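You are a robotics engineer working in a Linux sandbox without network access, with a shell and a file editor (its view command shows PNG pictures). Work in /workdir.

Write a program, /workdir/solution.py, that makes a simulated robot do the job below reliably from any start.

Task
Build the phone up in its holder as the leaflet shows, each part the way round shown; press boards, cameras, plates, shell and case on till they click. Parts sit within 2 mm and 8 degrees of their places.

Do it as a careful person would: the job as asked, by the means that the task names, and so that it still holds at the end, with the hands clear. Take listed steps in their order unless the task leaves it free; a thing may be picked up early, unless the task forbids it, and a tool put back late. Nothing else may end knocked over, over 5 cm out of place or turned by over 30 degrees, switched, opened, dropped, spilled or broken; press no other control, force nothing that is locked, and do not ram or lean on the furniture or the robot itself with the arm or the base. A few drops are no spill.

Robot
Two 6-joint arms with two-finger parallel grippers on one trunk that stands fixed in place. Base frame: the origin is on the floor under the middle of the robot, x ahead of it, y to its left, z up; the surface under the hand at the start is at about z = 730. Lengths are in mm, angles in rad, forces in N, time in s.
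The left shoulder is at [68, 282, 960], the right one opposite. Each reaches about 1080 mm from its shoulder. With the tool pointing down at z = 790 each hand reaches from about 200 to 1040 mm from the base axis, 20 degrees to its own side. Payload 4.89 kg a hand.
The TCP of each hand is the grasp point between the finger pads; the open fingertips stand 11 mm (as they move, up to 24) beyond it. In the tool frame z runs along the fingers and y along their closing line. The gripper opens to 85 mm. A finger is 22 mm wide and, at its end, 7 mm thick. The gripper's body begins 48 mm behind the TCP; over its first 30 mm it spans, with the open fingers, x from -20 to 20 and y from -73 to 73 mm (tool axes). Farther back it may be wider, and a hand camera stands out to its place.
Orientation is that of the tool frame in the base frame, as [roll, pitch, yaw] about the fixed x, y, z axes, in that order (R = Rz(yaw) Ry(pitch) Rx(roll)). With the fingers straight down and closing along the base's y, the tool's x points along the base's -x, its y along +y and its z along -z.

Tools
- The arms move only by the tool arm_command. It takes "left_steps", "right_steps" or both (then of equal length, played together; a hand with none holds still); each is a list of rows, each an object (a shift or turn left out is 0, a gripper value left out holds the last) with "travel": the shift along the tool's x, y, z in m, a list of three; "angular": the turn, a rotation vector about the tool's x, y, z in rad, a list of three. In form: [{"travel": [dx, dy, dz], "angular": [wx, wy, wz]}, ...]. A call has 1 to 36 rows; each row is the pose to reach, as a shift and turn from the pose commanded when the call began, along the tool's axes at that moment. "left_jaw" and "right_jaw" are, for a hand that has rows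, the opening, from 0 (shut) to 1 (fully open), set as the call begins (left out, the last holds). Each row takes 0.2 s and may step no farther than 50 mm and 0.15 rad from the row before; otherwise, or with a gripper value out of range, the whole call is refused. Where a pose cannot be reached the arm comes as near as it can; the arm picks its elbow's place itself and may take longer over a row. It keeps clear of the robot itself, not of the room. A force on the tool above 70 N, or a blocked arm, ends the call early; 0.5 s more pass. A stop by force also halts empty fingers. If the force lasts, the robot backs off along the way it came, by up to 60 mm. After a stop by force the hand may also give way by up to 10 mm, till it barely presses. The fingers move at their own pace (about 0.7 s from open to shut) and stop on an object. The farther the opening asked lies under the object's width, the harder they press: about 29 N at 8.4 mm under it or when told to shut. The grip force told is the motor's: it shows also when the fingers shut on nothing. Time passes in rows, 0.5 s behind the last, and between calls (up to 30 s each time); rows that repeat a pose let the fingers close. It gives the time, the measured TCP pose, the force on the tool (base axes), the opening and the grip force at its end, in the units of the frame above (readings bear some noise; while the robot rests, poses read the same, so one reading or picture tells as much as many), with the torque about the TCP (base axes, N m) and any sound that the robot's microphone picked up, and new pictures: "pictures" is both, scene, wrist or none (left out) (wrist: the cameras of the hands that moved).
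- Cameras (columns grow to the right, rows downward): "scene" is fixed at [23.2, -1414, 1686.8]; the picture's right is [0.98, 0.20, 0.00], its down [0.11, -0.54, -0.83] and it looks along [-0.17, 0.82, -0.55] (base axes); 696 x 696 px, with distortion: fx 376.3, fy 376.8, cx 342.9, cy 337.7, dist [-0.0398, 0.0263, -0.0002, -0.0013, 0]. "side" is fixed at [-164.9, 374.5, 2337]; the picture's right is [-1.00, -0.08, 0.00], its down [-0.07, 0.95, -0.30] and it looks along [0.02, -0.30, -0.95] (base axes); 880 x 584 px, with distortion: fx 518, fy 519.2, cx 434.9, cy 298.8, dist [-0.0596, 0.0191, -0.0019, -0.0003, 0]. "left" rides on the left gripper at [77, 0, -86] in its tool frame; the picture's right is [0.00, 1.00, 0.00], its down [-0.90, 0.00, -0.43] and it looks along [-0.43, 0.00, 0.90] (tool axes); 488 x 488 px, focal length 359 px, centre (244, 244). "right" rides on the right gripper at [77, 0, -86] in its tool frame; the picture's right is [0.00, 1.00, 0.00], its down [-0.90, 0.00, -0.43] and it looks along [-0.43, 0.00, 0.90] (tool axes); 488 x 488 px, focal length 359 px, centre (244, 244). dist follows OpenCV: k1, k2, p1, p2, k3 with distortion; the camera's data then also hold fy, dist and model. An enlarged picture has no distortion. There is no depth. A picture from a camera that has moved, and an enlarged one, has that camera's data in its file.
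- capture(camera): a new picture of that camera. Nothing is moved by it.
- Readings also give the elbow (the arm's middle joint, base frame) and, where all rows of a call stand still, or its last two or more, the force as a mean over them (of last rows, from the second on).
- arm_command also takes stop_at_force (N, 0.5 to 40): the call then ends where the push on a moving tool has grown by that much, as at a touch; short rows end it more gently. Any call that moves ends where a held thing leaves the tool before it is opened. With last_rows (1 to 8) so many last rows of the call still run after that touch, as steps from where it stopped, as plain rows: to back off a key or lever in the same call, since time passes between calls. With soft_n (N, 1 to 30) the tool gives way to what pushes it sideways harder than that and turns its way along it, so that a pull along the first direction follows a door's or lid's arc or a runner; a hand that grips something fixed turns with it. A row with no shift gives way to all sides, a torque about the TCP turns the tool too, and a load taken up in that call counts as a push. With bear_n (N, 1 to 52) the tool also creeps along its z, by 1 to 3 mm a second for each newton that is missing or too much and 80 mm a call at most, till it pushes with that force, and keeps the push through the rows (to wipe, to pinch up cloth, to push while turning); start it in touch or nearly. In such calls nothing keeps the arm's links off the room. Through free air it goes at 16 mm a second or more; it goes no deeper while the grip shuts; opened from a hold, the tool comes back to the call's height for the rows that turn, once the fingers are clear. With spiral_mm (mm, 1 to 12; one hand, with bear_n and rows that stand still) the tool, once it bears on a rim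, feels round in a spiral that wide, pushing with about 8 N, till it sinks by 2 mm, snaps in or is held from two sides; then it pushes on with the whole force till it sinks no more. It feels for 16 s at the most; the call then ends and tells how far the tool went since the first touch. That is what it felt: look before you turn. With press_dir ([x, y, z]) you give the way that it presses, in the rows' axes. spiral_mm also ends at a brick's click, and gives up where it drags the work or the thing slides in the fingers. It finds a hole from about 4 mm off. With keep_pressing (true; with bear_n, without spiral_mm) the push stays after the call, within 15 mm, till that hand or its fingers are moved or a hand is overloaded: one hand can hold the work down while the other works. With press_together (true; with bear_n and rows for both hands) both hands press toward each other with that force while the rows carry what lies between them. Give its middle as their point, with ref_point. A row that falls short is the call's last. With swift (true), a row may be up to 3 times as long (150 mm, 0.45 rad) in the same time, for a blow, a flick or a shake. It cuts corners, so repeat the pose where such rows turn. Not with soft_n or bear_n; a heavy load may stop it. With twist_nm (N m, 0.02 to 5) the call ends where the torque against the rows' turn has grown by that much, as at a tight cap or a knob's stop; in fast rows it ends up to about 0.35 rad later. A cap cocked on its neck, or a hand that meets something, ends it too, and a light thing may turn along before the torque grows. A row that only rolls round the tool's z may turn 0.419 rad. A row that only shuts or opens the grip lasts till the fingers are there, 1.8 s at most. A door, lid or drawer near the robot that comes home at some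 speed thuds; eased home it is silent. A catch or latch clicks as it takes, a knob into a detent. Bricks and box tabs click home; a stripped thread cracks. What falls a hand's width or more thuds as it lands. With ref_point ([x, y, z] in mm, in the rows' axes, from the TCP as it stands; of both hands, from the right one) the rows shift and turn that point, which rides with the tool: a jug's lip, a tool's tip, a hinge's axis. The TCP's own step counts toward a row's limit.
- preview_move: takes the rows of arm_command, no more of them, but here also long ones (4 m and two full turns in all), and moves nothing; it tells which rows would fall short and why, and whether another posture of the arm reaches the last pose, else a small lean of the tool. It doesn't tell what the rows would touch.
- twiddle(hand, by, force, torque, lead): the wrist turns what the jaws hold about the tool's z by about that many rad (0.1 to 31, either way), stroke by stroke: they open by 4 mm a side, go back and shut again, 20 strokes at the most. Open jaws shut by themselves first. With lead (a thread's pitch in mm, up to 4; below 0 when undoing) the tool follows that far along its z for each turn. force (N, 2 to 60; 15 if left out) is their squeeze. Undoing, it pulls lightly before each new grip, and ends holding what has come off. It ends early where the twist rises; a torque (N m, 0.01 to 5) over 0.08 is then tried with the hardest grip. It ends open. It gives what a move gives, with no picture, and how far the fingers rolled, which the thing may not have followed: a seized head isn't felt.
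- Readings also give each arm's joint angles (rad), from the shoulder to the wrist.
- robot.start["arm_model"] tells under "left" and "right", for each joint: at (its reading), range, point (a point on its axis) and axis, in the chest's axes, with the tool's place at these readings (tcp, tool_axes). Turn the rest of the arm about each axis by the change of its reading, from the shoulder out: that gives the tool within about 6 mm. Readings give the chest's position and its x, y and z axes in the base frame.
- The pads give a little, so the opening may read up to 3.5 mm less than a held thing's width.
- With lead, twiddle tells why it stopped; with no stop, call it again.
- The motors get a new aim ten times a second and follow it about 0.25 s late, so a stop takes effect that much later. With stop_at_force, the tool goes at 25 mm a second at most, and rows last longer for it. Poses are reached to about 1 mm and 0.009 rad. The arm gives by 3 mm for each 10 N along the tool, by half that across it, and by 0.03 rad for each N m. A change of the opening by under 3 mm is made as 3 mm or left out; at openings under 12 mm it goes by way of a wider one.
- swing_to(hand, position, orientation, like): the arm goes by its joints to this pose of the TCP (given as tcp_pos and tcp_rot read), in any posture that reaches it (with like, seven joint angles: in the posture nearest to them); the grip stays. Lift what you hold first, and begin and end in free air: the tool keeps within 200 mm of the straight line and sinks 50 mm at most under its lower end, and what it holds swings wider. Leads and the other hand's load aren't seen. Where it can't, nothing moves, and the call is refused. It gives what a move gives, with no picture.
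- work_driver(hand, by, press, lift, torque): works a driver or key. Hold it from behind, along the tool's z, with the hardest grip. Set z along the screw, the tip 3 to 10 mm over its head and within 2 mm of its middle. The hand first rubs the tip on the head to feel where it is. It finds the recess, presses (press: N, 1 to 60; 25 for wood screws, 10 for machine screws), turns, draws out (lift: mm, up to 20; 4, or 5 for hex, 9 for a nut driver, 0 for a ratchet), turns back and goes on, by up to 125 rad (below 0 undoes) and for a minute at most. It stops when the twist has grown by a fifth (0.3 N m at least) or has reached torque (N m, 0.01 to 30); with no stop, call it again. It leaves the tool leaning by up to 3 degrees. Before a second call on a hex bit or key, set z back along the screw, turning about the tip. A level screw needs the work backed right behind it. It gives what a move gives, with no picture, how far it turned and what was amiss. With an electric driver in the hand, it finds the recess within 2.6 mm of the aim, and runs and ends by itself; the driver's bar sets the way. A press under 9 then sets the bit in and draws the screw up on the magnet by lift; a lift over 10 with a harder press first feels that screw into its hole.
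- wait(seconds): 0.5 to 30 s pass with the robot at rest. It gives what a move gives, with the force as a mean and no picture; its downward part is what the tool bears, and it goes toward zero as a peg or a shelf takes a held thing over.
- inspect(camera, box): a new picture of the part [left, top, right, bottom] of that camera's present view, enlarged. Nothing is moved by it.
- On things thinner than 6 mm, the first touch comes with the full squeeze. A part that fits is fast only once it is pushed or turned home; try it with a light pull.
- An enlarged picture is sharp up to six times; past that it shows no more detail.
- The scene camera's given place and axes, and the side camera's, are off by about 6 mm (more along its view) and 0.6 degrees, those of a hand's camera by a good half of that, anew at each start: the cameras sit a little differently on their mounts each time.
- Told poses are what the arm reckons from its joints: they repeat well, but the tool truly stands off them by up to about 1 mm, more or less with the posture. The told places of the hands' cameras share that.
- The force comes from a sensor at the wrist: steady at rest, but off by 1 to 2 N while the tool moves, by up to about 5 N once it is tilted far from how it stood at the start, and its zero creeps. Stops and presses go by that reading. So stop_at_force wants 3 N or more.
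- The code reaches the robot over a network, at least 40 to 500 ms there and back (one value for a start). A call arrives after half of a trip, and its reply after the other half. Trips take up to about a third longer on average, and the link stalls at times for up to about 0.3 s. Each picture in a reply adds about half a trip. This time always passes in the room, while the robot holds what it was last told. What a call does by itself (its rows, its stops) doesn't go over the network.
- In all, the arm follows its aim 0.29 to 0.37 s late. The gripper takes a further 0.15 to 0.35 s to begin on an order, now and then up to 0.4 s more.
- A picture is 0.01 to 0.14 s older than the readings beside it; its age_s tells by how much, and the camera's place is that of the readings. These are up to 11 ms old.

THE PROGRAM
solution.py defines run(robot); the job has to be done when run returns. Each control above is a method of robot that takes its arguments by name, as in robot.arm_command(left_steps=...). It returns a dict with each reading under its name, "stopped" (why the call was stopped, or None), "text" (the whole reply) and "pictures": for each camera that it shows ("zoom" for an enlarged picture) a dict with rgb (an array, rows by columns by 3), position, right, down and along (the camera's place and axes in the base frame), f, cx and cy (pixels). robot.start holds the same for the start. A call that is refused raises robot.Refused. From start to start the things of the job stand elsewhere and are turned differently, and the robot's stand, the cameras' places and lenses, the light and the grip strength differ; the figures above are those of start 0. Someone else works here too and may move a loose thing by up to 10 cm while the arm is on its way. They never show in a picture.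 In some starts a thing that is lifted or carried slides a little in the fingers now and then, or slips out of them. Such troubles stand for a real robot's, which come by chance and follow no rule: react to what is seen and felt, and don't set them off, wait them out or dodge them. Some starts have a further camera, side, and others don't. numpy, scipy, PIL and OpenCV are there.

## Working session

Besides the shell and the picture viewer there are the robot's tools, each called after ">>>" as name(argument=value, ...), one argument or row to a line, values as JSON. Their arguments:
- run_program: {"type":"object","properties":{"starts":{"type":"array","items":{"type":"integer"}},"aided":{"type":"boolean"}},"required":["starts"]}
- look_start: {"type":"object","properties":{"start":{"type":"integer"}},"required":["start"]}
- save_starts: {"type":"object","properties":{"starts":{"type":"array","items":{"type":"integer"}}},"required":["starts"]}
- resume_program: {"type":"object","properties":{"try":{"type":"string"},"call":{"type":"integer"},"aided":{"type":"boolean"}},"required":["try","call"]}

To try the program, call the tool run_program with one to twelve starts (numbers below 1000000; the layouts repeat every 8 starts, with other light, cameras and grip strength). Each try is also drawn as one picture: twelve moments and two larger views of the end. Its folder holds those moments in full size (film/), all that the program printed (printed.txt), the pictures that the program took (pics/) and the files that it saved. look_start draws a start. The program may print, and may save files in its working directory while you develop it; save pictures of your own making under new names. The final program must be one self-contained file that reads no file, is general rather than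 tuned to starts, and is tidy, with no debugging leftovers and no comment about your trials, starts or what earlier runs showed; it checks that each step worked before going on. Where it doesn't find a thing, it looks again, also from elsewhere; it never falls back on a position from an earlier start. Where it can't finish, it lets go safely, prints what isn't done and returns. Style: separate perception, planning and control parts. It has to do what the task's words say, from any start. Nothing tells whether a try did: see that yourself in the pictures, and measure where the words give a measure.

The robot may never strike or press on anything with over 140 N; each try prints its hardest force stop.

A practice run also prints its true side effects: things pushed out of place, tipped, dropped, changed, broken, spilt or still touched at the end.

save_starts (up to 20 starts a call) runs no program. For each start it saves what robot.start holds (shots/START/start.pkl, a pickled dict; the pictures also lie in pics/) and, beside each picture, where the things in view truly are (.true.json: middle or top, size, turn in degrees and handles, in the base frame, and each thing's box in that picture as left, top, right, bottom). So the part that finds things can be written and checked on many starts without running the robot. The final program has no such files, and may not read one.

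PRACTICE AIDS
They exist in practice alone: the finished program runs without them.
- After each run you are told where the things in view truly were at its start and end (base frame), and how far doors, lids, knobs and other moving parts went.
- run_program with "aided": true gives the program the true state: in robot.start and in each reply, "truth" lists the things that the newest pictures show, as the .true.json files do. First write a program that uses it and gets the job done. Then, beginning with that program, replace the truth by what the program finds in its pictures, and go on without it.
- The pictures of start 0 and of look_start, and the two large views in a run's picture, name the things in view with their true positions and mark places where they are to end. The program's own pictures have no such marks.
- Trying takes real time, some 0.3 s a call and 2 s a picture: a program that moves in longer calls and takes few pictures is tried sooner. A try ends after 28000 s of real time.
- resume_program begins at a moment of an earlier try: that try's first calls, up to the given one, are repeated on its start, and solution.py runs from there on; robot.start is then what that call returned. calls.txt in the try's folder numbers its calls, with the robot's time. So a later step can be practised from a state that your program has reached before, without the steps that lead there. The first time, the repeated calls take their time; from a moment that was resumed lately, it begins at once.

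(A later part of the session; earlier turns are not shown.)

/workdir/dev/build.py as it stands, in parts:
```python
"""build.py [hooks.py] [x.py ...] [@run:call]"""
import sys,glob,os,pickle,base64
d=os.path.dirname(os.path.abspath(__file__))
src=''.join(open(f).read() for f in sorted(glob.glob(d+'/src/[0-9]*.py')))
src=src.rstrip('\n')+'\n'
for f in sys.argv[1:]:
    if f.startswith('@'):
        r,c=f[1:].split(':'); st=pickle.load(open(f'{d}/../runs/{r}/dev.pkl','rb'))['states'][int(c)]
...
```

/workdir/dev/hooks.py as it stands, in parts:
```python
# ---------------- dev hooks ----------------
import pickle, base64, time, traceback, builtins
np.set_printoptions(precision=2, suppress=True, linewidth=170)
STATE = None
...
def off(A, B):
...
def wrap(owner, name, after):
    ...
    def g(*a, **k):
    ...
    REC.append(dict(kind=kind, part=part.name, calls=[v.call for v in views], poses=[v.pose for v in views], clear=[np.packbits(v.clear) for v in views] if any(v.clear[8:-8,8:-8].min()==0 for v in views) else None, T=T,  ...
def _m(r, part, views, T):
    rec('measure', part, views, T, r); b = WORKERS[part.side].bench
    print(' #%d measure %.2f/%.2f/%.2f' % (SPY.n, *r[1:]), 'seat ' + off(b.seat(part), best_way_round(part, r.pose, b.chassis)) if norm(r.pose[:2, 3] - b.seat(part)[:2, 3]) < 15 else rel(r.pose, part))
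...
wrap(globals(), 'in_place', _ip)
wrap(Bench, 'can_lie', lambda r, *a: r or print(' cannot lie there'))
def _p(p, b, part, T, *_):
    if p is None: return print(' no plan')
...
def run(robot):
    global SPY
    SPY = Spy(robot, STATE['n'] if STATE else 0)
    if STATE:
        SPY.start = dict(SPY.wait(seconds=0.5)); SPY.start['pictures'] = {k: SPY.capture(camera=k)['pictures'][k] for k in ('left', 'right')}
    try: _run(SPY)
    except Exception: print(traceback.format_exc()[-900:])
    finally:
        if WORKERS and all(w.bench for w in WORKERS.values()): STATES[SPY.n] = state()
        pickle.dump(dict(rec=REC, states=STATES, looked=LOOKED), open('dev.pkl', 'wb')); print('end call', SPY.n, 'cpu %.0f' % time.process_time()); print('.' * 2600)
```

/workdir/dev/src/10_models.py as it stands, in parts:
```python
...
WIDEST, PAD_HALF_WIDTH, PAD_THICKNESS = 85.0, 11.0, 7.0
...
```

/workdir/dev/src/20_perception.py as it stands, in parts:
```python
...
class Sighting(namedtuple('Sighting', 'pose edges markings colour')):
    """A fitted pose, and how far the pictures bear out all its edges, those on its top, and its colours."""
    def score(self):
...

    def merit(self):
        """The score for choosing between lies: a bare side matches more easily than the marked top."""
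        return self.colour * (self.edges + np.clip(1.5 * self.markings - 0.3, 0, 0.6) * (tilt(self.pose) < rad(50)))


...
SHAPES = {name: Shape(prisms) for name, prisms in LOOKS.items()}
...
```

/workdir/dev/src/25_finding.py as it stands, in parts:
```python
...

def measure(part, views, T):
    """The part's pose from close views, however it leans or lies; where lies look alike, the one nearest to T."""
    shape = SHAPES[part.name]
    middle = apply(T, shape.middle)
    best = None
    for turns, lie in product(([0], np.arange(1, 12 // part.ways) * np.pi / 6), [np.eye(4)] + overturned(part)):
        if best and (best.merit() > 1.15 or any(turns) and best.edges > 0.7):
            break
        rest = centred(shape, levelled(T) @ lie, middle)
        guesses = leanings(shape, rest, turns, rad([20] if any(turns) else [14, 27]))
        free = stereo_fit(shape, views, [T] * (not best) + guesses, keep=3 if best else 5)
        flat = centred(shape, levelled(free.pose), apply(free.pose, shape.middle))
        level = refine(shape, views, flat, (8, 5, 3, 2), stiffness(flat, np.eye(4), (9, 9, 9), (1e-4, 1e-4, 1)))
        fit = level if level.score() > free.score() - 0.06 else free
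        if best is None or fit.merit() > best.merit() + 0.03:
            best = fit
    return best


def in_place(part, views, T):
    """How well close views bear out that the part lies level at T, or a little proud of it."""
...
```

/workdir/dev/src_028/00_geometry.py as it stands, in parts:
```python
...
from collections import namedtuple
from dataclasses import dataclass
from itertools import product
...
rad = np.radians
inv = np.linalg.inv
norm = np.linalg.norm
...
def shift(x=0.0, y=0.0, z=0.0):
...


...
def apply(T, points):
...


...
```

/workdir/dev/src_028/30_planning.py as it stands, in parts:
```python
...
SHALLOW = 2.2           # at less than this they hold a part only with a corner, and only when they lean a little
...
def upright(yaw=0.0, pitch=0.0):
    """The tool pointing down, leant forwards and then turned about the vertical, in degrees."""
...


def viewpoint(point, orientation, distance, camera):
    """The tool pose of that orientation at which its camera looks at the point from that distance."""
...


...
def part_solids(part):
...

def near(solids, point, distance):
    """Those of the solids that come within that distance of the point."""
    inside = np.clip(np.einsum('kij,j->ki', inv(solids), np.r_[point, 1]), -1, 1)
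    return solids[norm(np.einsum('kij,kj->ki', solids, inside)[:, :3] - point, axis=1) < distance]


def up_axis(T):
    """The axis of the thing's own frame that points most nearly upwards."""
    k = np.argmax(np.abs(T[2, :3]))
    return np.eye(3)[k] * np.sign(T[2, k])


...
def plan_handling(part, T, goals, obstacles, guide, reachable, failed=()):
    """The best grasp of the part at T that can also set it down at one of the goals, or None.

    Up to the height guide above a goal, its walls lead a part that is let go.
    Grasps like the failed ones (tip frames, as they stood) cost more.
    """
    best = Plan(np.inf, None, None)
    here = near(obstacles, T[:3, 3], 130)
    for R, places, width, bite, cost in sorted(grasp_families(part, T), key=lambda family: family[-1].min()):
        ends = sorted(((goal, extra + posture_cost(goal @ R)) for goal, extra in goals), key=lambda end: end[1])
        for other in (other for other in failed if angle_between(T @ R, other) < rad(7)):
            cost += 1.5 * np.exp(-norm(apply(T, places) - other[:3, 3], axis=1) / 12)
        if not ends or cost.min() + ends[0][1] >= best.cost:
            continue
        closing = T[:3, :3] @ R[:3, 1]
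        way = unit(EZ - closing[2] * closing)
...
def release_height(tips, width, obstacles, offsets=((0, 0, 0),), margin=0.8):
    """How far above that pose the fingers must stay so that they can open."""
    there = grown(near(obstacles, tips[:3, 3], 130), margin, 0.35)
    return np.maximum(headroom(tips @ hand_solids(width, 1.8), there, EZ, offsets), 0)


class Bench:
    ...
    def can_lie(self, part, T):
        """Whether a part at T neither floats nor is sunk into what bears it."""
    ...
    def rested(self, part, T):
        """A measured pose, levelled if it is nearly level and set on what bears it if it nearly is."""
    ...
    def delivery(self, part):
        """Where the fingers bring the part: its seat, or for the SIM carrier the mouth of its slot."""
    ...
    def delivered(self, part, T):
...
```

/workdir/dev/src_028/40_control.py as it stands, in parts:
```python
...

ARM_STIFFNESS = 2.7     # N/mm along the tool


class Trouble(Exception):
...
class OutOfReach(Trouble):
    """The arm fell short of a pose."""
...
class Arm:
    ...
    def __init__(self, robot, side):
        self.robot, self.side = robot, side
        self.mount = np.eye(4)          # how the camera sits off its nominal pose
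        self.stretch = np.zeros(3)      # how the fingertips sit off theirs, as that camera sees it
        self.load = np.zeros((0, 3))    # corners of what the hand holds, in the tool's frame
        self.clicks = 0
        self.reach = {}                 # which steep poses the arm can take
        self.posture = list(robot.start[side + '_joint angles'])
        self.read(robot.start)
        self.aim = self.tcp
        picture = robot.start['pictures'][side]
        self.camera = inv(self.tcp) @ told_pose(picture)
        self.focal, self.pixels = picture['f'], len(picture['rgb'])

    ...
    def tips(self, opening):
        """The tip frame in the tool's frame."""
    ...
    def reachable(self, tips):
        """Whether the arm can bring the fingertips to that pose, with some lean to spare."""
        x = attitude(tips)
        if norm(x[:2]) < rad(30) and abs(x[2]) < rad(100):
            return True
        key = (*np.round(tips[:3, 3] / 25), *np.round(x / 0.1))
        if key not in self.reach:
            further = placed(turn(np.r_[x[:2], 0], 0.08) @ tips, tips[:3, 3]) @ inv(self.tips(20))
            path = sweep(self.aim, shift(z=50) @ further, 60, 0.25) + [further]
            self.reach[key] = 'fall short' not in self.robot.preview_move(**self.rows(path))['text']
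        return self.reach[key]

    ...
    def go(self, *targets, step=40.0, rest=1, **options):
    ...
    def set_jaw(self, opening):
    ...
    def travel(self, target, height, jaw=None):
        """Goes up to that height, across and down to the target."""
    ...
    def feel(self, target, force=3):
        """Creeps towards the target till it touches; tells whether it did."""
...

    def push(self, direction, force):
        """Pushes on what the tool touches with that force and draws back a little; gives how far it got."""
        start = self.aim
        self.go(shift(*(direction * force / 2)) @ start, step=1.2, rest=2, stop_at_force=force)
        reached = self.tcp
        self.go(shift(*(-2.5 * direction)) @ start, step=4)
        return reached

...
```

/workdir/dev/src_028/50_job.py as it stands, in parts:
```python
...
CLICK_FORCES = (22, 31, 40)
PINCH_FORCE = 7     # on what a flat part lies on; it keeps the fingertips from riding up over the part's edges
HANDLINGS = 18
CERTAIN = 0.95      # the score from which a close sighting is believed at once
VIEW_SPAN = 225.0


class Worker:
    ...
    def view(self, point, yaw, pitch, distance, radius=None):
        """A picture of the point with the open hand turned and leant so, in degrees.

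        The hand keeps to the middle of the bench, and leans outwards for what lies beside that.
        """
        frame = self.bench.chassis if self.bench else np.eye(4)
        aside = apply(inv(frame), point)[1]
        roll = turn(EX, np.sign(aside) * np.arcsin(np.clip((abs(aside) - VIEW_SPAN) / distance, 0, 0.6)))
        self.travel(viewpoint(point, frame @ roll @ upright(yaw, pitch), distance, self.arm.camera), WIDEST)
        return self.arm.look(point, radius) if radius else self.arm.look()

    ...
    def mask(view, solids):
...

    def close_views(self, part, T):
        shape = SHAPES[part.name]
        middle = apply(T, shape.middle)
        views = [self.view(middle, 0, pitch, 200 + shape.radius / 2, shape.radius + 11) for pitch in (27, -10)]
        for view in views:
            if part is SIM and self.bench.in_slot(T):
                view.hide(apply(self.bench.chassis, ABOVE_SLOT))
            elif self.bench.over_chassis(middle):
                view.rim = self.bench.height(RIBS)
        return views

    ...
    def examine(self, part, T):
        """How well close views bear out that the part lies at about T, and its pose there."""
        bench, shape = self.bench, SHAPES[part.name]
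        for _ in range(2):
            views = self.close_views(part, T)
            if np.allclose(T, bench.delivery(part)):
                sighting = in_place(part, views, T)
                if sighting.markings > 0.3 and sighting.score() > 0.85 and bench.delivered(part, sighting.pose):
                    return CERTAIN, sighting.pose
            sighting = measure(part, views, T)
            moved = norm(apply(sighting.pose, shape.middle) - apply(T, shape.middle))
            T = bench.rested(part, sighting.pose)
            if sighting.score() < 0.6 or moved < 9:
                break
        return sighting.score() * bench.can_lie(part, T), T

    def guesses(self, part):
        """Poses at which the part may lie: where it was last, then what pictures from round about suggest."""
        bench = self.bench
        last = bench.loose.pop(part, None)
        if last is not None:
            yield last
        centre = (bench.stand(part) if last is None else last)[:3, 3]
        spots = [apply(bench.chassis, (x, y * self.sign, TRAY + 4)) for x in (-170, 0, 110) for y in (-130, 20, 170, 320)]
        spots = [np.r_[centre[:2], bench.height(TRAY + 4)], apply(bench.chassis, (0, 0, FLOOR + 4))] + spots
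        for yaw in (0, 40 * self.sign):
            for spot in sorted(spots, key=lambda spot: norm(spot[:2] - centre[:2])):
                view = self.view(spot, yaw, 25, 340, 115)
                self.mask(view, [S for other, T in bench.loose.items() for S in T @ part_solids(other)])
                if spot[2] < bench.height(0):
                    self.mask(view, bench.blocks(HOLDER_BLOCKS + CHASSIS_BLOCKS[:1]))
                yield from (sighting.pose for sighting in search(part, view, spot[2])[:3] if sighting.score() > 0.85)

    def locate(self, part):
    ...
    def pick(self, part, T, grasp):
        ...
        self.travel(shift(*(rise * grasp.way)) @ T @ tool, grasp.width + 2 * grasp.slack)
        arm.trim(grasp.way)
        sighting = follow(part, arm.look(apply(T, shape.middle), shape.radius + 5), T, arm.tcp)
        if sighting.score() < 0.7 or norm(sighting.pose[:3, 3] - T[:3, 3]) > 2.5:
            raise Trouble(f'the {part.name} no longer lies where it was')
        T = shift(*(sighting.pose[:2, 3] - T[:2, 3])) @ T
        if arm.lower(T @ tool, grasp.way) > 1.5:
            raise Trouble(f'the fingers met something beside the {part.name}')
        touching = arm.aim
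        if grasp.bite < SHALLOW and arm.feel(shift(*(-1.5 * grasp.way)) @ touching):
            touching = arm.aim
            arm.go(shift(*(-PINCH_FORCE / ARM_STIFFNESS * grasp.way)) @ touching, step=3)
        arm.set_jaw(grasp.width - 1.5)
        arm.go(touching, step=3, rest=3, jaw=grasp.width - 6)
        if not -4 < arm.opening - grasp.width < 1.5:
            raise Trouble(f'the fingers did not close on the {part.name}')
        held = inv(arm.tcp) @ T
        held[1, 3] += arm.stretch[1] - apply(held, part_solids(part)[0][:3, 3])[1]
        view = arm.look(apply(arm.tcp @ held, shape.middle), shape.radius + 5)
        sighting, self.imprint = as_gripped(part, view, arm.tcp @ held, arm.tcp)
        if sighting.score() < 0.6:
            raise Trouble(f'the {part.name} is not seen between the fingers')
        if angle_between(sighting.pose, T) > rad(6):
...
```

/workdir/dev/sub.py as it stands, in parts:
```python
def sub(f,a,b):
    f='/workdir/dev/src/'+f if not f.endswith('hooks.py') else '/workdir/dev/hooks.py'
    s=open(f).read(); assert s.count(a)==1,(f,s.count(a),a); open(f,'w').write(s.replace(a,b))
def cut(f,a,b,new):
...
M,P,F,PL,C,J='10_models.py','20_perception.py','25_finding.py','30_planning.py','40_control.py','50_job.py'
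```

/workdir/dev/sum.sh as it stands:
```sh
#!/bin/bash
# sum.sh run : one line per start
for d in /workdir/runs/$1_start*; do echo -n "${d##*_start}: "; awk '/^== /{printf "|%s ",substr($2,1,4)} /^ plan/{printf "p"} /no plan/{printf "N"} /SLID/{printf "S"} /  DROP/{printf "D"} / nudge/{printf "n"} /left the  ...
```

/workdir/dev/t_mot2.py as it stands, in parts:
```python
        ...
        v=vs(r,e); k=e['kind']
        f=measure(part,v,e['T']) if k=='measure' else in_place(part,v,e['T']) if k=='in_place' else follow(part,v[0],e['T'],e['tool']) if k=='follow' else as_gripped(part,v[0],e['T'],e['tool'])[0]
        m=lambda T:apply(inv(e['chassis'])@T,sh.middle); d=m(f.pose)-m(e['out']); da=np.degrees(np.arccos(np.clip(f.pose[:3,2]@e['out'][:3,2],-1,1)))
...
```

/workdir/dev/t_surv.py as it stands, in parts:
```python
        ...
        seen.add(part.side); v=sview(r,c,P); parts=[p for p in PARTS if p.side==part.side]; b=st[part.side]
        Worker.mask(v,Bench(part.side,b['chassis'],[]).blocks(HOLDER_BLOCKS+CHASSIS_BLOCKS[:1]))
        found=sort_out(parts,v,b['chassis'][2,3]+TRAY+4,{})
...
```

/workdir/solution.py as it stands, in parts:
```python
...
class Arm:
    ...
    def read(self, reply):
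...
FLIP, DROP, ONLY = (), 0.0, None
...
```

```bash
cd /workdir && sed -n '/^def meeting_point/,/^def centred/p;/^def stereo_fit/,/^def calibrate/p' dev/src/20_perception.py && cat > /tmp/e.py <<'EOF'
import sys; sys.path.insert(0,'/workdir/dev')
from sub import *
# planning
cut(PL,"def near(solids","def up_axis",'''def near(solids, point):
    """Those of the solids that a hand at the point may meet: the taller they are, the farther off."""
    inside = np.clip(np.einsum('kij,j->ki', inv(solids), np.r_[point, 1]), -1, 1)
    height = solids[:, 2, 3] + np.abs(solids[:, 2, :3]).sum(1) - point[2]
    return solids[norm(np.einsum('kij,kj->ki', solids, inside)[:, :3] - point, axis=1) < 130 + 2 * np.maximum(height, 0)]


''')
sub(PL,"near(obstacles, T[:3, 3], 130)","near(obstacles, T[:3, 3])")
sub(PL,"near(obstacles, tips[:3, 3], 130)","near(obstacles, tips[:3, 3])")
# control
sub(C,"if norm(x[:2]) < rad(30) and abs(x[2]) < rad(100):","if norm(x[:2]) < rad(30) and abs(x[2]) < rad(100) and tips[0, 3] > 420:")
sub(C,"# which steep poses the arm can take","# which steep or near poses the arm can take")
# finding
sub(F,'''def measure(part, views, T):
    """The part's pose from close views, however it leans or lies; where lies look alike, the one nearest to T."""''',
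'''def measure(part, views, T, possible):
    """The part's pose from close views, in any possible lie; where lies look alike, the one nearest to T."""''')
sub(F,"""        fit = level if level.score() > free.score() - 0.06 else free
""","""        level, free = (fit if possible(fit.pose) else Sighting(fit.pose, 0, 0, 0) for fit in (level, free))
        fit = level if level.score() > free.score() - 0.06 else free
""")
# job
sub('00_geometry.py',"from dataclasses","from contextlib import suppress\nfrom dataclasses")
sub(J,"""        self.travel(viewpoint(point, frame @ roll @ upright(yaw, pitch), distance, self.arm.camera), WIDEST)
""","""        target = viewpoint(point, frame @ roll @ upright(yaw, pitch), distance, self.arm.camera)
        if not self.arm.reachable(target @ self.arm.tips(WIDEST)):
            raise OutOfReach(f'the {self.arm.side} hand cannot look from there')
        self.travel(target, WIDEST)
""")
sub(J,'''    def close_views(self, part, T):
        shape = SHAPES[part.name]
        middle = apply(T, shape.middle)
        views = [self.view(middle, 0, pitch, 200 + shape.radius / 2, shape.radius + 11) for pitch in (27, -10)]
''','''    def close_views(self, part, T):
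        """Two views of the part from different sides, or three once a grasp has failed."""
        shape, views = SHAPES[part.name], []
        middle = apply(T, shape.middle)
        for yaw, pitch in CLOSE_VIEWS:
            if len(views) < 2 + bool(self.bench.failed):
                with suppress(OutOfReach):
                    views.append(self.view(middle, yaw * self.sign, pitch, 200 + shape.radius / 2, shape.radius + 11))
''')
sub(J,"VIEW_SPAN = 225.0\n","VIEW_SPAN = 225.0\nCLOSE_VIEWS = ((0, 27), (0, -10), (60, -10), (0, 55))    # the hand's yaw and pitch, the best first\n")
cut(J,"            views = self.close_views(part, T)\n","    def guesses",'''            views = self.close_views(part, T)
            if len(views) < 2:
                return 0, T
            if np.allclose(T, bench.delivery(part)):
                sighting = in_place(part, views, T)
                if sighting.markings > 0.2 and sighting.score() > 0.8 and bench.delivered(part, sighting.pose):
                    return CERTAIN, sighting.pose
            sighting = measure(part, views, T, lambda guess: bench.can_lie(part, bench.rested(part, guess)))
            moved = norm(apply(sighting.pose, shape.middle) - apply(T, shape.middle))
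            T = bench.rested(part, sighting.pose)
            if sighting.score() < 0.6 or moved < 9:
                break
        return sighting.score(), T

''')
sub(J,"last = bench.loose.pop(part, None)","last = bench.loose.get(part)")
sub(J,"""                view = self.view(spot, yaw, 25, 340, 115)
                self.mask(view, [S for other, T in bench.loose.items() for S in T @ part_solids(other)])
""","""                try:
                    view = self.view(spot, yaw, 25, 340, 115)
                except OutOfReach:
                    continue
                self.mask(view, [S for other, T in bench.loose.items() if other != part for S in T @ part_solids(other)])
""")
cut(J,"        touching = arm.aim\n        if grasp.bite < SHALLOW","        if not -4 < arm.opening","""        if grasp.bite < SHALLOW:
            arm.pinch(grasp.width - (FIRM if T[2, 2] > 0 else LIGHT), grasp.way)
        else:
            arm.set_jaw(grasp.width - LIGHT)
            arm.set_jaw(grasp.width - FIRM)
""")
sub(J,"PINCH_FORCE = 7     # on what a flat part lies on; it keeps the fingertips from riding up over the part's edges\n",
"LIGHT, FIRM = 1.2, 6.0  # how far under a part's width the jaws go; a firm pinch slips off a plate that is upside down\n")
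sub(C,"ARM_STIFFNESS = 2.7     # N/mm along the tool\n","ARM_STIFFNESS = 2.7     # N/mm along the tool\nPINCH_FORCE = 7         # on what a flat part lies on; it keeps the fingertips from riding up over the part's edges\n")
sub(C,"    def push(self, direction, force):",'''    def pinch(self, opening, way):
        """Closes the fingers to that opening while their corners bear on the surface just below them."""
        bearing = self.feel(shift(*(-2.4 * way)) @ self.aim)
        touching = self.aim
        if bearing:
            self.go(shift(*(-PINCH_FORCE / ARM_STIFFNESS * way)) @ touching, step=3)
        self.set_jaw(opening)
        self.go(touching, step=3, rest=2)

    def push(self, direction, force):''')
sub('hooks.py',"def _m(r, part, views, T):","def _m(r, part, views, T, *_):")
sub('hooks.py',"wrap(Bench, 'can_lie', lambda r, *a: r or print(' cannot lie there'))\n","")
EOF
python /tmp/e.py; sed -i "s/measure(part,v,e\['T'\])/measure(part,v,e['T'],lambda T:True)/" dev/t_mot2.py; sed -i "s/Bench(part.side,b\['chassis'\],\[\])/Bench(part.side,b['chassis'],[],None)/" dev/t_surv.py; cd dev; python t_surv.py 028_1 028_2 028_3 028_4 028_7 028_14 027_0 027_5 | cut -c1-200
```

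```text
def meeting_point(views, pixels):
    """The point nearest to the rays through these pixels, and by how much they miss it."""
    across = [np.eye(3) - np.outer(r, r) for r in (v.ray(p) for v, p in zip(views, pixels))]
    point = np.linalg.solve(sum(across), sum(A @ v.eye for A, v in zip(across, views)))
    return point, max(norm(A @ (point - v.eye)) for A, v in zip(across, views))


def centred(shape, T, point):
def stereo_fit(shape, views, guesses, reach_mm=9, keep=5):
    """The pose that fits two or more close views best, starting from these guesses."""
    cell = np.clip(shape.radius / 35, 0.35, 1.0)
    matches = []
    for T in guesses:
        scores, pixels = zip(*(best_shift(shape, view, T, reach_mm, cell) for view in views))
        point, miss = meeting_point(views, pixels)
        matches.append((np.mean(scores) - 0.1 * max(miss - cell, 0), centred(shape, T, point)))
    matches.sort(key=lambda match: -match[0])
    return max((refine(shape, views, T, (10, 7, 5, 3, 2)) for _, T in matches[:keep]), key=Sighting.score)


SHAPES = {name: Shape(prisms) for name, prisms in LOOKS.items()}


def calibrate(views, chassis):
1 mai 1.3/0.9 @15 lar 1.2/0.7 @3 sma 1.0/0.9 vib 1.5/0.0 ear 1.1/0.8 @43 cha 1.3/0.9 @16 lou 1.3/0.9 @48 boa 1.4/1.0 @28 ant 1.3/1.0 bat 1.4/0.9 @5 rea 1.2/1.0 SIM 1.4/0.9 @15 bum 1.2/1.0 10s
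2 mai 1.3/0.8 @18 lar 1.2/0.8 sma 1.2/0.9 vib 1.5/0.0 ear 1.2/0.9 @110 cha 1.4/1.0 lou 1.4/0.9 @77 boa 1.5/1.0 ant 1.4/1.0 @18 bat 1.4/0.9 rea 1.1/0.9 SIM 1.3/0.9 @13 bum 1.4/1.0 11s
3 mai 1.2/0.8 lar 1.2/0.7 sma 1.1/0.8 vib 1.5/0.0 ear 1.1/0.7 cha 1.3/0.9 @50 lou 1.3/0.9 @18 boa 1.5/1.0 @12 ant 1.2/0.9 @34 bat 1.4/0.9 rea 1.2/0.7 SIM 1.3/0.9 @12 bum 1.4/1.0 10s
4 mai 1.1/0.8 lar 1.1/0.7 sma 1.2/0.7 @88 vib 1.5/0.0 @3 T ear 1.1/0.6 @26 cha 1.3/0.9 @44 lou 1.3/0.9 @25 boa 1.4/1.0 @22 ant 1.2/0.9 @17 bat 1.4/0.9 rea 1.2/1.0 SIM 1.3/0.9 @10 bum 1.4/1.0 12s
7 mai 1.0/0.7 lar 1.0/0.6 @3 sma 1.0/0.7 vib 1.4/0.0 T ear 1.0/0.6 @18 cha 1.3/0.9 @45 lou 1.2/0.8 @47 boa 1.3/0.9 ant 1.1/0.9 bat 1.4/0.9 rea 1.2/1.0 SIM 1.4/0.9 @6 bum 1.4/1.0 @6 11s
14 mai 1.2/0.8 @9 lar 1.2/0.7 sma 1.2/0.9 vib 1.5/0.0 ear 1.4/0.0 @14 T cha 1.4/1.0 lou 1.4/1.0 @17 boa 1.5/1.0 @8 ant 1.4/1.0 bat 1.4/0.9 rea 1.2/1.0 SIM 1.4/0.9 bum 1.4/1.0 @9 11s
0 main board MISSING lar 1.2/0.8 @3 sma 1.2/0.9 vib 1.4/0.0 @3 ear 1.1/0.8 @40 cha 1.2/0.9 @22 lou 1.3/0.9 @54 boa 1.4/1.0 @19 ant 1.4/1.0 bat 1.4/0.9 rea 1.2/0.9 SIM 1.3/0.9 bum 1.4/1.0 @11 13s
5 main board MISSING lar 1.1/0.8 @3 sma 1.1/0.7 vib 1.5/0.0 T ear 1.1/0.7 @15 cha 1.3/1.0 lou 1.3/0.9 @70 boa 1.4/0.9 @15 ant 1.2/0.9 bat 1.4/0.9 rea 1.2/0.8 SIM 1.3/0.8 bum 1.4/0.9 12s
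```

```bash
cd /workdir && sed -i 's/np.clip(1.5 \* self.markings - 0.3, 0, 0.6)/np.clip(1.5 * self.markings - 0.3, 0.04, 0.6)/' dev/src/20_perception.py && sed -i "s/print('.' \* 2600)/print('.' * 1500 if os.environ.get('X') else ' ' * 2600 + '.')/; s/^import pickle, base64, time/import os, pickle, base64, time/" dev/hooks.py && python dev/build.py hooks.py && grep -c "def experiment\|STATE = pickle\|FLIP=" solution.py; python -m pyflakes solution.py 2>/dev/null | head; python -c "import ast;ast.parse(open('/workdir/solution.py').read())"
```

```text
0
```

>>> run_program(
  starts=[40,41,42,43,44,45,46,47],
)

```text
start 40: the program ran to its end; ended at 1094 s after 610 calls; force stops 0; side effects: none; picture: runs/031_start40/film.png
truly, at the start (base frame, mm): vibration motor middle [440.0, 140.0, 743.0], turned -90.0 degrees; earpiece middle [583.0, 247.0, 736.0], turned -97.0 degrees; loudspeaker middle [481.0, 217.0, 736.0], turned -92.0 degrees; lithium battery middle [630.0, -165.0, 743.0], turned -90.0 degrees; sim carrier middle [630.0, -250.0, 741.0], turned -90.0 degrees; main board middle [530.0, 195.0, 741.0], turned -90.0 degrees; board shield middle [602.0, 197.0, 739.0], turned -95.0 degrees; large camera middle [440.0, 195.0, 744.0], turned -90.0 degrees; small camera middle [530.0, 140.0, 743.0], turned -90.0 degrees; charging board middle [606.0, 156.0, 739.0], turned -92.0 degrees; antenna plate middle [530.0, 255.0, 741.0], turned -90.0 degrees; rear shell middle [440.0, -200.0, 743.0], turned -90.0 degrees; bumper case middle [536.0, -212.0, 745.0], turned -96.0 degrees; precision driver middle [626.0, 351.0, 795.0], turned -90.0 degrees; precision driver middle [626.0, 387.0, 795.0], turned -90.0 degrees; precision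 driver middle [662.0, 351.0, 795.0], turned -90.0 degrees
truly, at the end (base frame, mm): vibration motor middle [599.0, 29.0, 756.0], turned -90.0 degrees; earpiece middle [580.0, 57.0, 756.0], turned -91.0 degrees; loudspeaker middle [592.0, -51.0, 756.0], turned -89.0 degrees; lithium battery middle [581.0, -8.0, 756.0], turned -90.0 degrees; sim carrier middle [563.0, 39.0, 753.0], turned -90.0 degrees; main board middle [573.0, 39.0, 757.0], turned -90.0 degrees; board shield middle [573.0, 39.0, 760.0], turned -90.0 degrees; large camera middle [599.0, 54.0, 757.0], turned -90.0 degrees; small camera middle [599.0, 40.0, 756.0], turned -89.0 degrees; charging board middle [567.0, -51.0, 755.0], turned -91.0 degrees; antenna plate middle [580.0, -51.0, 760.0], turned -90.0 degrees; rear shell middle [580.0, 0.0, 759.0], turned -90.0 degrees; bumper case middle [580.0, 0.0, 758.0], turned -90.0 degrees; precision driver middle [626.0, 387.0, 795.0], turned -90.0 degrees; precision driver middle [626.0, 423.0, 795.0], turned -90.0 degrees; precision driver middle [626.0, 351.0, 795.0], turned -90.0 degrees
                                                                                                                                                                                                                                                                                                                                                                                                                                                                                                                                                                                                                                                                                                                                                                                                                                                                                                                                                                                                                                                                                                                                                                                                                                                                                                                    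                                                                                                                                                                                                                                                                                                                                                                                                                                                                                                                                                                                                                                                                                                                                                                                                                                                                                                                                                                                                                                                                                                                                                                                                                                                                              .

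start 41: the program ran to its end; ended at 968 s after 602 calls; force stops 0; side effects: none; picture: runs/031_start41/film.png
truly, at the start (base frame, mm): earpiece middle [579.0, 247.0, 736.0], turned -91.0 degrees; loudspeaker middle [476.0, 223.0, 736.0], turned -93.0 degrees; lithium battery middle [633.0, -168.0, 743.0], turned -86.0 degrees; sim carrier middle [618.0, -241.0, 738.0], turned -76.0 degrees; main board middle [530.0, 210.0, 740.0], turned -89.0 degrees; board shield middle [594.0, 203.0, 738.0], turned -105.0 degrees; large camera middle [440.0, 195.0, 744.0], turned -90.0 degrees; small camera middle [530.0, 140.0, 743.0], turned -90.0 degrees; charging board middle [621.0, 156.0, 739.0], turned -90.0 degrees; antenna plate middle [530.0, 255.0, 741.0], turned -90.0 degrees; rear shell middle [440.0, -200.0, 743.0], turned -90.0 degrees; bumper case middle [535.0, -200.0, 745.0], turned -90.0 degrees; precision driver middle [626.0, 351.0, 795.0], turned -90.0 degrees; precision driver middle [662.0, 351.0, 795.0], turned -90.0 degrees; precision driver middle [626.0, 387.0, 795.0], turned -90.0 degrees; precision driver middle [662.0, 387.0, 795.0], turned -90.0 degrees
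truly, at the end (base frame, mm): earpiece middle [581.0, 57.0, 756.0], turned -90.0 degrees; loudspeaker middle [592.0, -51.0, 756.0], turned -90.0 degrees; main board middle [573.0, 39.0, 757.0], turned -89.0 degrees; board shield middle [573.0, 39.0, 760.0], turned -92.0 degrees; small camera middle [599.0, 40.0, 756.0], turned -91.0 degrees; charging board middle [567.0, -51.0, 755.0], turned -90.0 degrees; antenna plate middle [580.0, -51.0, 760.0], turned -90.0 degrees; rear shell middle [580.0, 0.0, 759.0], turned -90.0 degrees; bumper case middle [580.0, 0.0, 758.0], turned -90.0 degrees; precision driver middle [626.0, 387.0, 795.0], turned -90.0 degrees; precision driver middle [626.0, 423.0, 795.0], turned -90.0 degrees; precision driver middle [626.0, 351.0, 795.0], turned -90.0 degrees; precision driver middle [626.0, 459.0, 795.0], turned -90.0 degrees; spare bit middle [548.0, 392.0, 748.0], turned -90.0 degrees; bit ring middle [435.0, 405.0, 741.0], turned -90.0 degrees; precision driver middle [662.0, 387.0, 795.0], turned -90.0 degrees
                                                                                                                                                                                                                                                                                                                                                                                                                                                                                                                                                                                                                                                                                                                                                                                                                                                                                                                                                                                                                                                                                                                                                                                                                                                                                                                                                                               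                                                                                                                                                                                                                                                                                                                                                                                                                                                                                                                                                                                                                                                                                                                                                                                                                                                                                                                                                                                                                                                                                                                                                                                                                   .

start 42: the program ran to its end; ended at 1109 s after 620 calls; force stops 0; side effects: none; picture: runs/031_start42/film.png
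truly, at the start (base frame, mm): earpiece middle [585.0, 151.0, 736.0], turned -110.0 degrees; loudspeaker middle [480.0, 189.0, 736.0], turned -81.0 degrees; lithium battery middle [630.0, -165.0, 743.0], turned -90.0 degrees; sim carrier middle [634.0, -238.0, 737.0], turned -104.0 degrees; main board middle [549.0, 197.0, 740.0], turned -84.0 degrees; board shield middle [620.0, 195.0, 741.0], turned -90.0 degrees; large camera middle [440.0, 195.0, 744.0], turned -90.0 degrees; small camera middle [530.0, 140.0, 743.0], turned -90.0 degrees; charging board middle [620.0, 140.0, 742.0], turned -90.0 degrees; antenna plate middle [549.0, 256.0, 741.0], turned -90.0 degrees; rear shell middle [440.0, -200.0, 743.0], turned -90.0 degrees; bumper case middle [535.0, -200.0, 745.0], turned -90.0 degrees; precision driver middle [626.0, 351.0, 795.0], turned -90.0 degrees; precision driver middle [662.0, 351.0, 795.0], turned -90.0 degrees; precision driver middle [626.0, 387.0, 795.0], turned -90.0 degrees; precision driver middle [662.0, 387.0, 795.0], turned -90.0 degrees
truly, at the end (base frame, mm): earpiece middle [581.0, 57.0, 756.0], turned -88.0 degrees; loudspeaker middle [592.0, -51.0, 756.0], turned -90.0 degrees; lithium battery middle [581.0, -7.0, 756.0], turned -90.0 degrees; sim carrier middle [563.0, 39.0, 753.0], turned -90.0 degrees; main board middle [573.0, 39.0, 757.0], turned -90.0 degrees; board shield middle [573.0, 39.0, 760.0], turned -90.0 degrees; small camera middle [599.0, 40.0, 756.0], turned -91.0 degrees; charging board middle [567.0, -51.0, 755.0], turned -90.0 degrees; antenna plate middle [580.0, -51.0, 760.0], turned -90.0 degrees; rear shell middle [580.0, 0.0, 759.0], turned -90.0 degrees; bumper case middle [580.0, 0.0, 758.0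], turned -90.0 degrees; precision driver middle [626.0, 387.0, 795.0], turned -90.0 degrees; precision driver middle [626.0, 423.0, 795.0], turned -90.0 degrees; precision driver middle [626.0, 351.0, 795.0], turned -90.0 degrees; precision driver middle [626.0, 459.0, 795.0], turned -90.0 degrees; bit ring middle [435.0, 405.0, 741.0], turned -90.0 degrees
                                                                                                                                                                                                                                                                                                                                                                                                                                                                                                                                                                                                                                                                                                                                                                                                                                                                                                                                                                                                                                                                                                                                                                                                                                                                                                                                                                                                                                                                                                                                                                                                                                                                                                                                                                                                                                                                                                                                                                                                                                                                                                                       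                                                                                                                                                                                                                                                                                                                                                                                                                                                                           .

start 43: the program ran to its end; ended at 1338 s after 687 calls; force stops 0; side effects: none; picture: runs/031_start43/film.png
truly, at the start (base frame, mm): earpiece middle [620.0, 255.0, 743.0], turned -90.0 degrees; loudspeaker middle [434.0, 238.0, 736.0], turned -90.0 degrees; lithium battery middle [630.0, -165.0, 743.0], turned -90.0 degrees; sim carrier middle [632.0, -238.0, 737.0], turned -99.0 degrees; main board middle [530.0, 195.0, 741.0], turned -90.0 degrees; board shield middle [619.0, 206.0, 740.0], turned -86.0 degrees; large camera middle [440.0, 195.0, 744.0], turned -90.0 degrees; small camera middle [530.0, 140.0, 743.0], turned -90.0 degrees; charging board middle [579.0, 166.0, 735.0], turned -93.0 degrees; antenna plate middle [565.0, 255.0, 738.0], turned -90.0 degrees; rear shell middle [440.0, -200.0, 743.0], turned -90.0 degrees; bumper case middle [535.0, -200.0, 745.0], turned -90.0 degrees; precision driver middle [626.0, 351.0, 795.0], turned -90.0 degrees; precision driver middle [662.0, 351.0, 795.0], turned -90.0 degrees; precision driver middle [626.0, 387.0, 795.0], turned -90.0 degrees; precision driver middle [662.0, 387.0, 795.0], turned -90.0 degrees
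truly, at the end (base frame, mm): earpiece middle [580.0, 58.0, 756.0], turned -91.0 degrees; loudspeaker middle [592.0, -50.0, 756.0], turned -90.0 degrees; lithium battery middle [580.0, -7.0, 756.0], turned -90.0 degrees; main board middle [573.0, 39.0, 757.0], turned -90.0 degrees; board shield middle [573.0, 39.0, 760.0], turned -90.0 degrees; large camera middle [599.0, 54.0, 757.0], turned -90.0 degrees; small camera middle [599.0, 40.0, 756.0], turned -92.0 degrees; charging board middle [567.0, -50.0, 755.0], turned -90.0 degrees; antenna plate middle [580.0, -50.0, 760.0], turned -90.0 degrees; rear shell middle [580.0, 0.0, 759.0], turned -90.0 degrees; bumper case middle [580.0, 0.0, 758.0], turned -90.0 degrees; precision driver middle [626.0, 387.0, 795.0], turned -90.0 degrees; precision driver middle [626.0, 423.0, 795.0], turned -90.0 degrees; precision driver middle [626.0, 351.0, 795.0], turned -90.0 degrees; precision driver middle [626.0, 459.0, 795.0], turned -90.0 degrees; spare bit middle [548.0, 392.0, 748.0], turned -90.0 degrees
                                                                                                                                                                                                                                                                                                                                                                                                                                                                                                                                                                                                                                                                                                                                                                                                                                                                                                                                                                                                                                                                                                                                                                                                                                                                                                                                                                              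                                                                                                                                                                                                                                                                                                                                                                                                                                                                                                                                                                                                                                                                                                                                                                                                                                                                                                                                                                                                                                                                                                                                                                                                                    .

start 44: the program ran to its end; ended at 1198 s after 636 calls; force stops 0; side effects: none; picture: runs/031_start44/film.png
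truly, at the start (base frame, mm): earpiece middle [595.0, 258.0, 736.0], turned -86.0 degrees; loudspeaker middle [461.0, 239.0, 736.0], turned -93.0 degrees; lithium battery middle [630.0, -165.0, 743.0], turned -90.0 degrees; sim carrier middle [620.0, -252.0, 740.0], turned -85.0 degrees; main board middle [530.0, 195.0, 741.0], turned -90.0 degrees; board shield middle [616.0, 216.0, 738.0], turned -79.0 degrees; large camera middle [440.0, 195.0, 744.0], turned -90.0 degrees; charging board middle [582.0, 159.0, 735.0], turned -64.0 degrees; antenna plate middle [531.0, 239.0, 738.0], turned -100.0 degrees; rear shell middle [440.0, -200.0, 743.0], turned -90.0 degrees; bumper case middle [535.0, -200.0, 745.0], turned -90.0 degrees; precision driver middle [662.0, 351.0, 795.0], turned -90.0 degrees; precision driver middle [662.0, 387.0, 795.0], turned -90.0 degrees; precision driver middle [626.0, 351.0, 795.0], turned -90.0 degrees; precision driver middle [626.0, 387.0, 795.0], turned -90.0 degrees; precision driver middle [662.0, 423.0, 795.0], turned -90.0 degrees
truly, at the end (base frame, mm): earpiece middle [580.0, 57.0, 756.0], turned -90.0 degrees; loudspeaker middle [592.0, -51.0, 756.0], turned -91.0 degrees; lithium battery middle [580.0, -8.0, 756.0], turned -90.0 degrees; sim carrier middle [563.0, 39.0, 753.0], turned -90.0 degrees; main board middle [573.0, 39.0, 757.0], turned -91.0 degrees; board shield middle [573.0, 39.0, 760.0], turned -90.0 degrees; large camera middle [599.0, 54.0, 757.0], turned -91.0 degrees; charging board middle [567.0, -50.0, 755.0], turned -90.0 degrees; antenna plate middle [580.0, -50.0, 760.0], turned -91.0 degrees; rear shell middle [580.0, 0.0, 759.0], turned -90.0 degrees; bumper case middle [580.0, 0.0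, 758.0], turned -90.0 degrees; precision driver middle [626.0, 387.0, 795.0], turned -90.0 degrees; precision driver middle [626.0, 423.0, 795.0], turned -90.0 degrees; precision driver middle [626.0, 351.0, 795.0], turned -90.0 degrees; precision driver middle [626.0, 459.0, 795.0], turned -90.0 degrees; precision driver middle [662.0, 387.0, 795.0], turned -90.0 degrees
                                                                                                                                                                                                                                                                                                                                                                                                                                                                                                                                                                                                                                                                                                                                                                                                                                                                                                                                                                                                                                                                                                                                                                                                                                                                                                                                                                                                                                                                                                                                                                                                                                                                                                                                                                                                                                                                                                                                                                                                                                                                                                        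                                                                                                                                                                                                                                                                                                                                                                                                                                                                                          .

start 45: the program ran to its end; ended at 1026 s after 616 calls; force stops 0; side effects: none; picture: runs/031_start45/film.png
truly, at the start (base frame, mm): earpiece middle [607.0, 250.0, 738.0], turned -61.0 degrees; loudspeaker middle [475.0, 192.0, 736.0], turned -97.0 degrees; lithium battery middle [630.0, -165.0, 743.0], turned -90.0 degrees; sim carrier middle [630.0, -250.0, 741.0], turned -90.0 degrees; main board middle [530.0, 177.0, 739.0], turned -91.0 degrees; board shield middle [620.0, 179.0, 738.0], turned -94.0 degrees; large camera middle [440.0, 195.0, 744.0], turned -90.0 degrees; charging board middle [620.0, 140.0, 742.0], turned -90.0 degrees; antenna plate middle [530.0, 255.0, 741.0], turned -90.0 degrees; rear shell middle [440.0, -200.0, 743.0], turned -90.0 degrees; bumper case middle [535.0, -200.0, 745.0], turned -90.0 degrees; precision driver middle [662.0, 351.0, 795.0], turned -90.0 degrees; precision driver middle [662.0, 387.0, 795.0], turned -90.0 degrees; precision driver middle [662.0, 423.0, 795.0], turned -90.0 degrees; precision driver middle [626.0, 351.0, 795.0], turned -90.0 degrees; precision driver middle [626.0, 387.0, 795.0], turned -90.0 degrees
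truly, at the end (base frame, mm): earpiece middle [580.0, 57.0, 756.0], turned -91.0 degrees; loudspeaker middle [592.0, -50.0, 756.0], turned -89.0 degrees; lithium battery middle [580.0, -7.0, 756.0], turned -90.0 degrees; sim carrier middle [563.0, 39.0, 753.0], turned -90.0 degrees; main board middle [573.0, 39.0, 757.0], turned -90.0 degrees; board shield middle [573.0, 39.0, 760.0], turned -90.0 degrees; large camera middle [599.0, 54.0, 757.0], turned -90.0 degrees; charging board middle [567.0, -50.0, 755.0], turned -91.0 degrees; antenna plate middle [580.0, -50.0, 760.0], turned -88.0 degrees; rear shell middle [580.0, 0.0, 759.0], turned -90.0 degrees; bumper case middle [580.0, 0.0, 758.0], turned -90.0 degrees; precision driver middle [626.0, 387.0, 795.0], turned -90.0 degrees; precision driver middle [626.0, 423.0, 795.0], turned -90.0 degrees; precision driver middle [626.0, 351.0, 795.0], turned -90.0 degrees; precision driver middle [626.0, 459.0, 795.0], turned -90.0 degrees; precision driver middle [662.0, 387.0, 795.0], turned -90.0 degrees
                                                                                                                                                                                                                                                                                                                                                                                                                                                                                                                                                                                                                                                                                                                                                                                                                                                                                                                                                                                                                                                                                                                                                                                                                                                                                                                                                                        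                                                                                                                                                                                                                                                                                                                                                                                                                                                                                                                                                                                                                                                                                                                                                                                                                                                                                                                                                                                                                                                                                                                                                                                                                          .

start 46: the program ran to its end; ended at 580 s after 321 calls; force stops 0; side effects: none; picture: runs/031_start46/film.png
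truly, at the start (base frame, mm): earpiece middle [622.0, 241.0, 736.0], turned 91.0 degrees; loudspeaker middle [445.0, 238.0, 736.0], turned -91.0 degrees; lithium battery middle [630.0, -165.0, 743.0], turned -90.0 degrees; sim carrier middle [632.0, -249.0, 741.0], turned -95.0 degrees; main board middle [540.0, 194.0, 741.0], turned -91.0 degrees; board shield middle [613.0, 195.0, 741.0], turned -91.0 degrees; large camera middle [440.0, 195.0, 744.0], turned -90.0 degrees; small camera middle [530.0, 140.0, 743.0], turned -90.0 degrees; charging board middle [620.0, 140.0, 742.0], turned -90.0 degrees; antenna plate middle [530.0, 255.0, 741.0], turned -90.0 degrees; rear shell middle [440.0, -200.0, 743.0], turned -90.0 degrees; bumper case middle [528.0, -204.0, 745.0], turned -86.0 degrees; precision driver middle [662.0, 351.0, 795.0], turned -90.0 degrees; precision driver middle [626.0, 351.0, 795.0], turned -90.0 degrees; precision driver middle [662.0, 387.0, 795.0], turned -90.0 degrees; precision driver middle [626.0, 387.0, 795.0], turned -90.0 degrees
truly, at the end (base frame, mm): vibration motor middle [599.0, 29.0, 756.0], turned -87.0 degrees; earpiece middle [538.0, 241.0, 737.0], turned -71.0 degrees; loudspeaker middle [445.0, 238.0, 736.0], turned -91.0 degrees; lithium battery middle [630.0, -165.0, 743.0], turned -90.0 degrees; sim carrier middle [632.0, -249.0, 741.0], turned -95.0 degrees; main board middle [573.0, 39.0, 757.0], turned -89.0 degrees; board shield middle [613.0, 195.0, 741.0], turned -91.0 degrees; large camera middle [599.0, 54.0, 757.0], turned -90.0 degrees; small camera middle [599.0, 40.0, 756.0], turned -90.0 degrees; charging board middle [620.0, 140.0, 742.0], turned -90.0 degrees; antenna plate middle [530.0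, 255.0, 741.0], turned -90.0 degrees; rear shell middle [440.0, -200.0, 743.0], turned -90.0 degrees; bumper case middle [528.0, -204.0, 745.0], turned -86.0 degrees; precision driver middle [626.0, 387.0, 795.0], turned -90.0 degrees; precision driver middle [626.0, 423.0, 795.0], turned -90.0 degrees; precision driver middle [626.0, 351.0, 795.0], turned -90.0 degrees
                                                                                                                                                                                                                                                                                                                                                                                                                                                                                                                                                                                                                                                                                                                                                                                                                                                                                                                                                                                                                                                                                                                                                                                                                                                                                                                                                                                                                                                                                                                                                                                                                                                                                                                                                                                                                                                                                                                                                                                                                                                                                                          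                                                                                                                                                                                                                                                                                                                                                                                                                                                                                        .

start 47: the program ran to its end; ended at 1074 s after 611 calls; force stops 0; side effects: none; picture: runs/031_start47/film.png
truly, at the start (base frame, mm): earpiece middle [631.0, 241.0, 736.0], turned -119.0 degrees; loudspeaker middle [477.0, 224.0, 736.0], turned -88.0 degrees; lithium battery middle [630.0, -165.0, 743.0], turned -90.0 degrees; sim carrier middle [636.0, -251.0, 741.0], turned -93.0 degrees; main board middle [529.0, 195.0, 741.0], turned -88.0 degrees; board shield middle [618.0, 197.0, 741.0], turned -87.0 degrees; small camera middle [530.0, 140.0, 743.0], turned -90.0 degrees; charging board middle [578.0, 149.0, 735.0], turned -80.0 degrees; antenna plate middle [530.0, 255.0, 741.0], turned -90.0 degrees; rear shell middle [440.0, -200.0, 743.0], turned -90.0 degrees; bumper case middle [541.0, -203.0, 745.0], turned -93.0 degrees; precision driver middle [626.0, 351.0, 795.0], turned -90.0 degrees; precision driver middle [662.0, 351.0, 795.0], turned -90.0 degrees; precision driver middle [626.0, 387.0, 795.0], turned -90.0 degrees; precision driver middle [662.0, 387.0, 795.0], turned -90.0 degrees; precision driver middle [626.0, 423.0, 795.0], turned -90.0 degrees
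truly, at the end (base frame, mm): earpiece middle [580.0, 57.0, 756.0], turned -90.0 degrees; loudspeaker middle [592.0, -51.0, 756.0], turned -90.0 degrees; lithium battery middle [580.0, -8.0, 756.0], turned -90.0 degrees; sim carrier middle [563.0, 39.0, 753.0], turned -90.0 degrees; main board middle [573.0, 39.0, 757.0], turned -89.0 degrees; board shield middle [573.0, 39.0, 760.0], turned -90.0 degrees; small camera middle [599.0, 40.0, 756.0], turned -91.0 degrees; charging board middle [567.0, -50.0, 755.0], turned -90.0 degrees; antenna plate middle [580.0, -50.0, 760.0], turned -91.0 degrees; rear shell middle [580.0, 0.0, 759.0], turned -90.0 degrees; bumper case middle [580.0, 0.0, 758.0], turned -90.0 degrees; precision driver middle [626.0, 387.0, 795.0], turned -90.0 degrees; precision driver middle [626.0, 423.0, 795.0], turned -90.0 degrees; precision driver middle [626.0, 351.0, 795.0], turned -90.0 degrees; precision driver middle [626.0, 459.0, 795.0], turned -90.0 degrees; bit ring middle [435.0, 405.0, 741.0], turned -90.0 degrees
                                                                                                                                                                                                                                                                                                                                                                                                                                                                                                                                                                                                                                                                                                                                                                                                                                                                                                                                                                                                                                                                                                                                                                                                                                                                                                                                                                                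                                                                                                                                                                                                                                                                                                                                                                                                                                                                                                                                                                                                                                                                                                                                                                                                                                                                                                                                                                                                                                                                                                                                                                                                                  .
```

```bash
cd /workdir && bash dev/sum.sh 031
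```

```text
40: |main p(2.2)*|larg p*|smal p*|vibr p.|earp p.|char pp*|loud p.|batt p.|boar pp*|ante p*|rear p.*|SIM p!p!p>14>-1|bump p!p.* [610,63]
41: |main pp*|larg p*|smal p*|vibr p.|earp p.|char pp*|loud p.|batt p.|boar pSp*|ante p*|rear p.*|SIM pp>13>-1|bump p.* [602,66]
42: |main pp*|larg p*|smal p*|vibr p.|earp p.|char p*|loud p.|batt p.|boar p...pp*|ante p*|rear p.*|SIM pp>-1|bump p.* [620,62]
43: |main p*|larg p*|smal p*|vibr p.|earp p.|char pp*|loud pSp.|batt p.|boar pp*|ante p*|rear pL!p!p!pp.*|SIM pp>14>-1|bump p.* [687,70]
44: |main p*|larg p*|smal p*|vibr p.|earp p.|char pp*|loud pp.|batt p.|boar pp*|ante pp*|rear p.*|SIM pp>-1|bump p.* [636,61]
45: |main pp*|larg p*|smal p*|vibr p.|earp pp.|char p*|loud p.|batt p.|boar pp*|ante p*|rear p.*|SIM p!p!p>14>-1|bump p.* [616,62]
46: |main p*|larg p*|smal p*|vibr p.|earp pL!N!N!N!N!N!N!N!N!N!N!N!N!N!N!N!N!N!
   Stopped: the earpiece could not be fitted. Not done: earpiece, charging board, loudspeaker, battery, board shield, antenna plate, rear shell, SIM carrier, bumper case. [321,83]
47: |main p*|larg p*|smal p*|vibr p.|earp pp.|char pp*|loud p.|batt p.|boar pp*|ante p*|rear p.*|SIM pp>-0|bump p.* [611,62]
```

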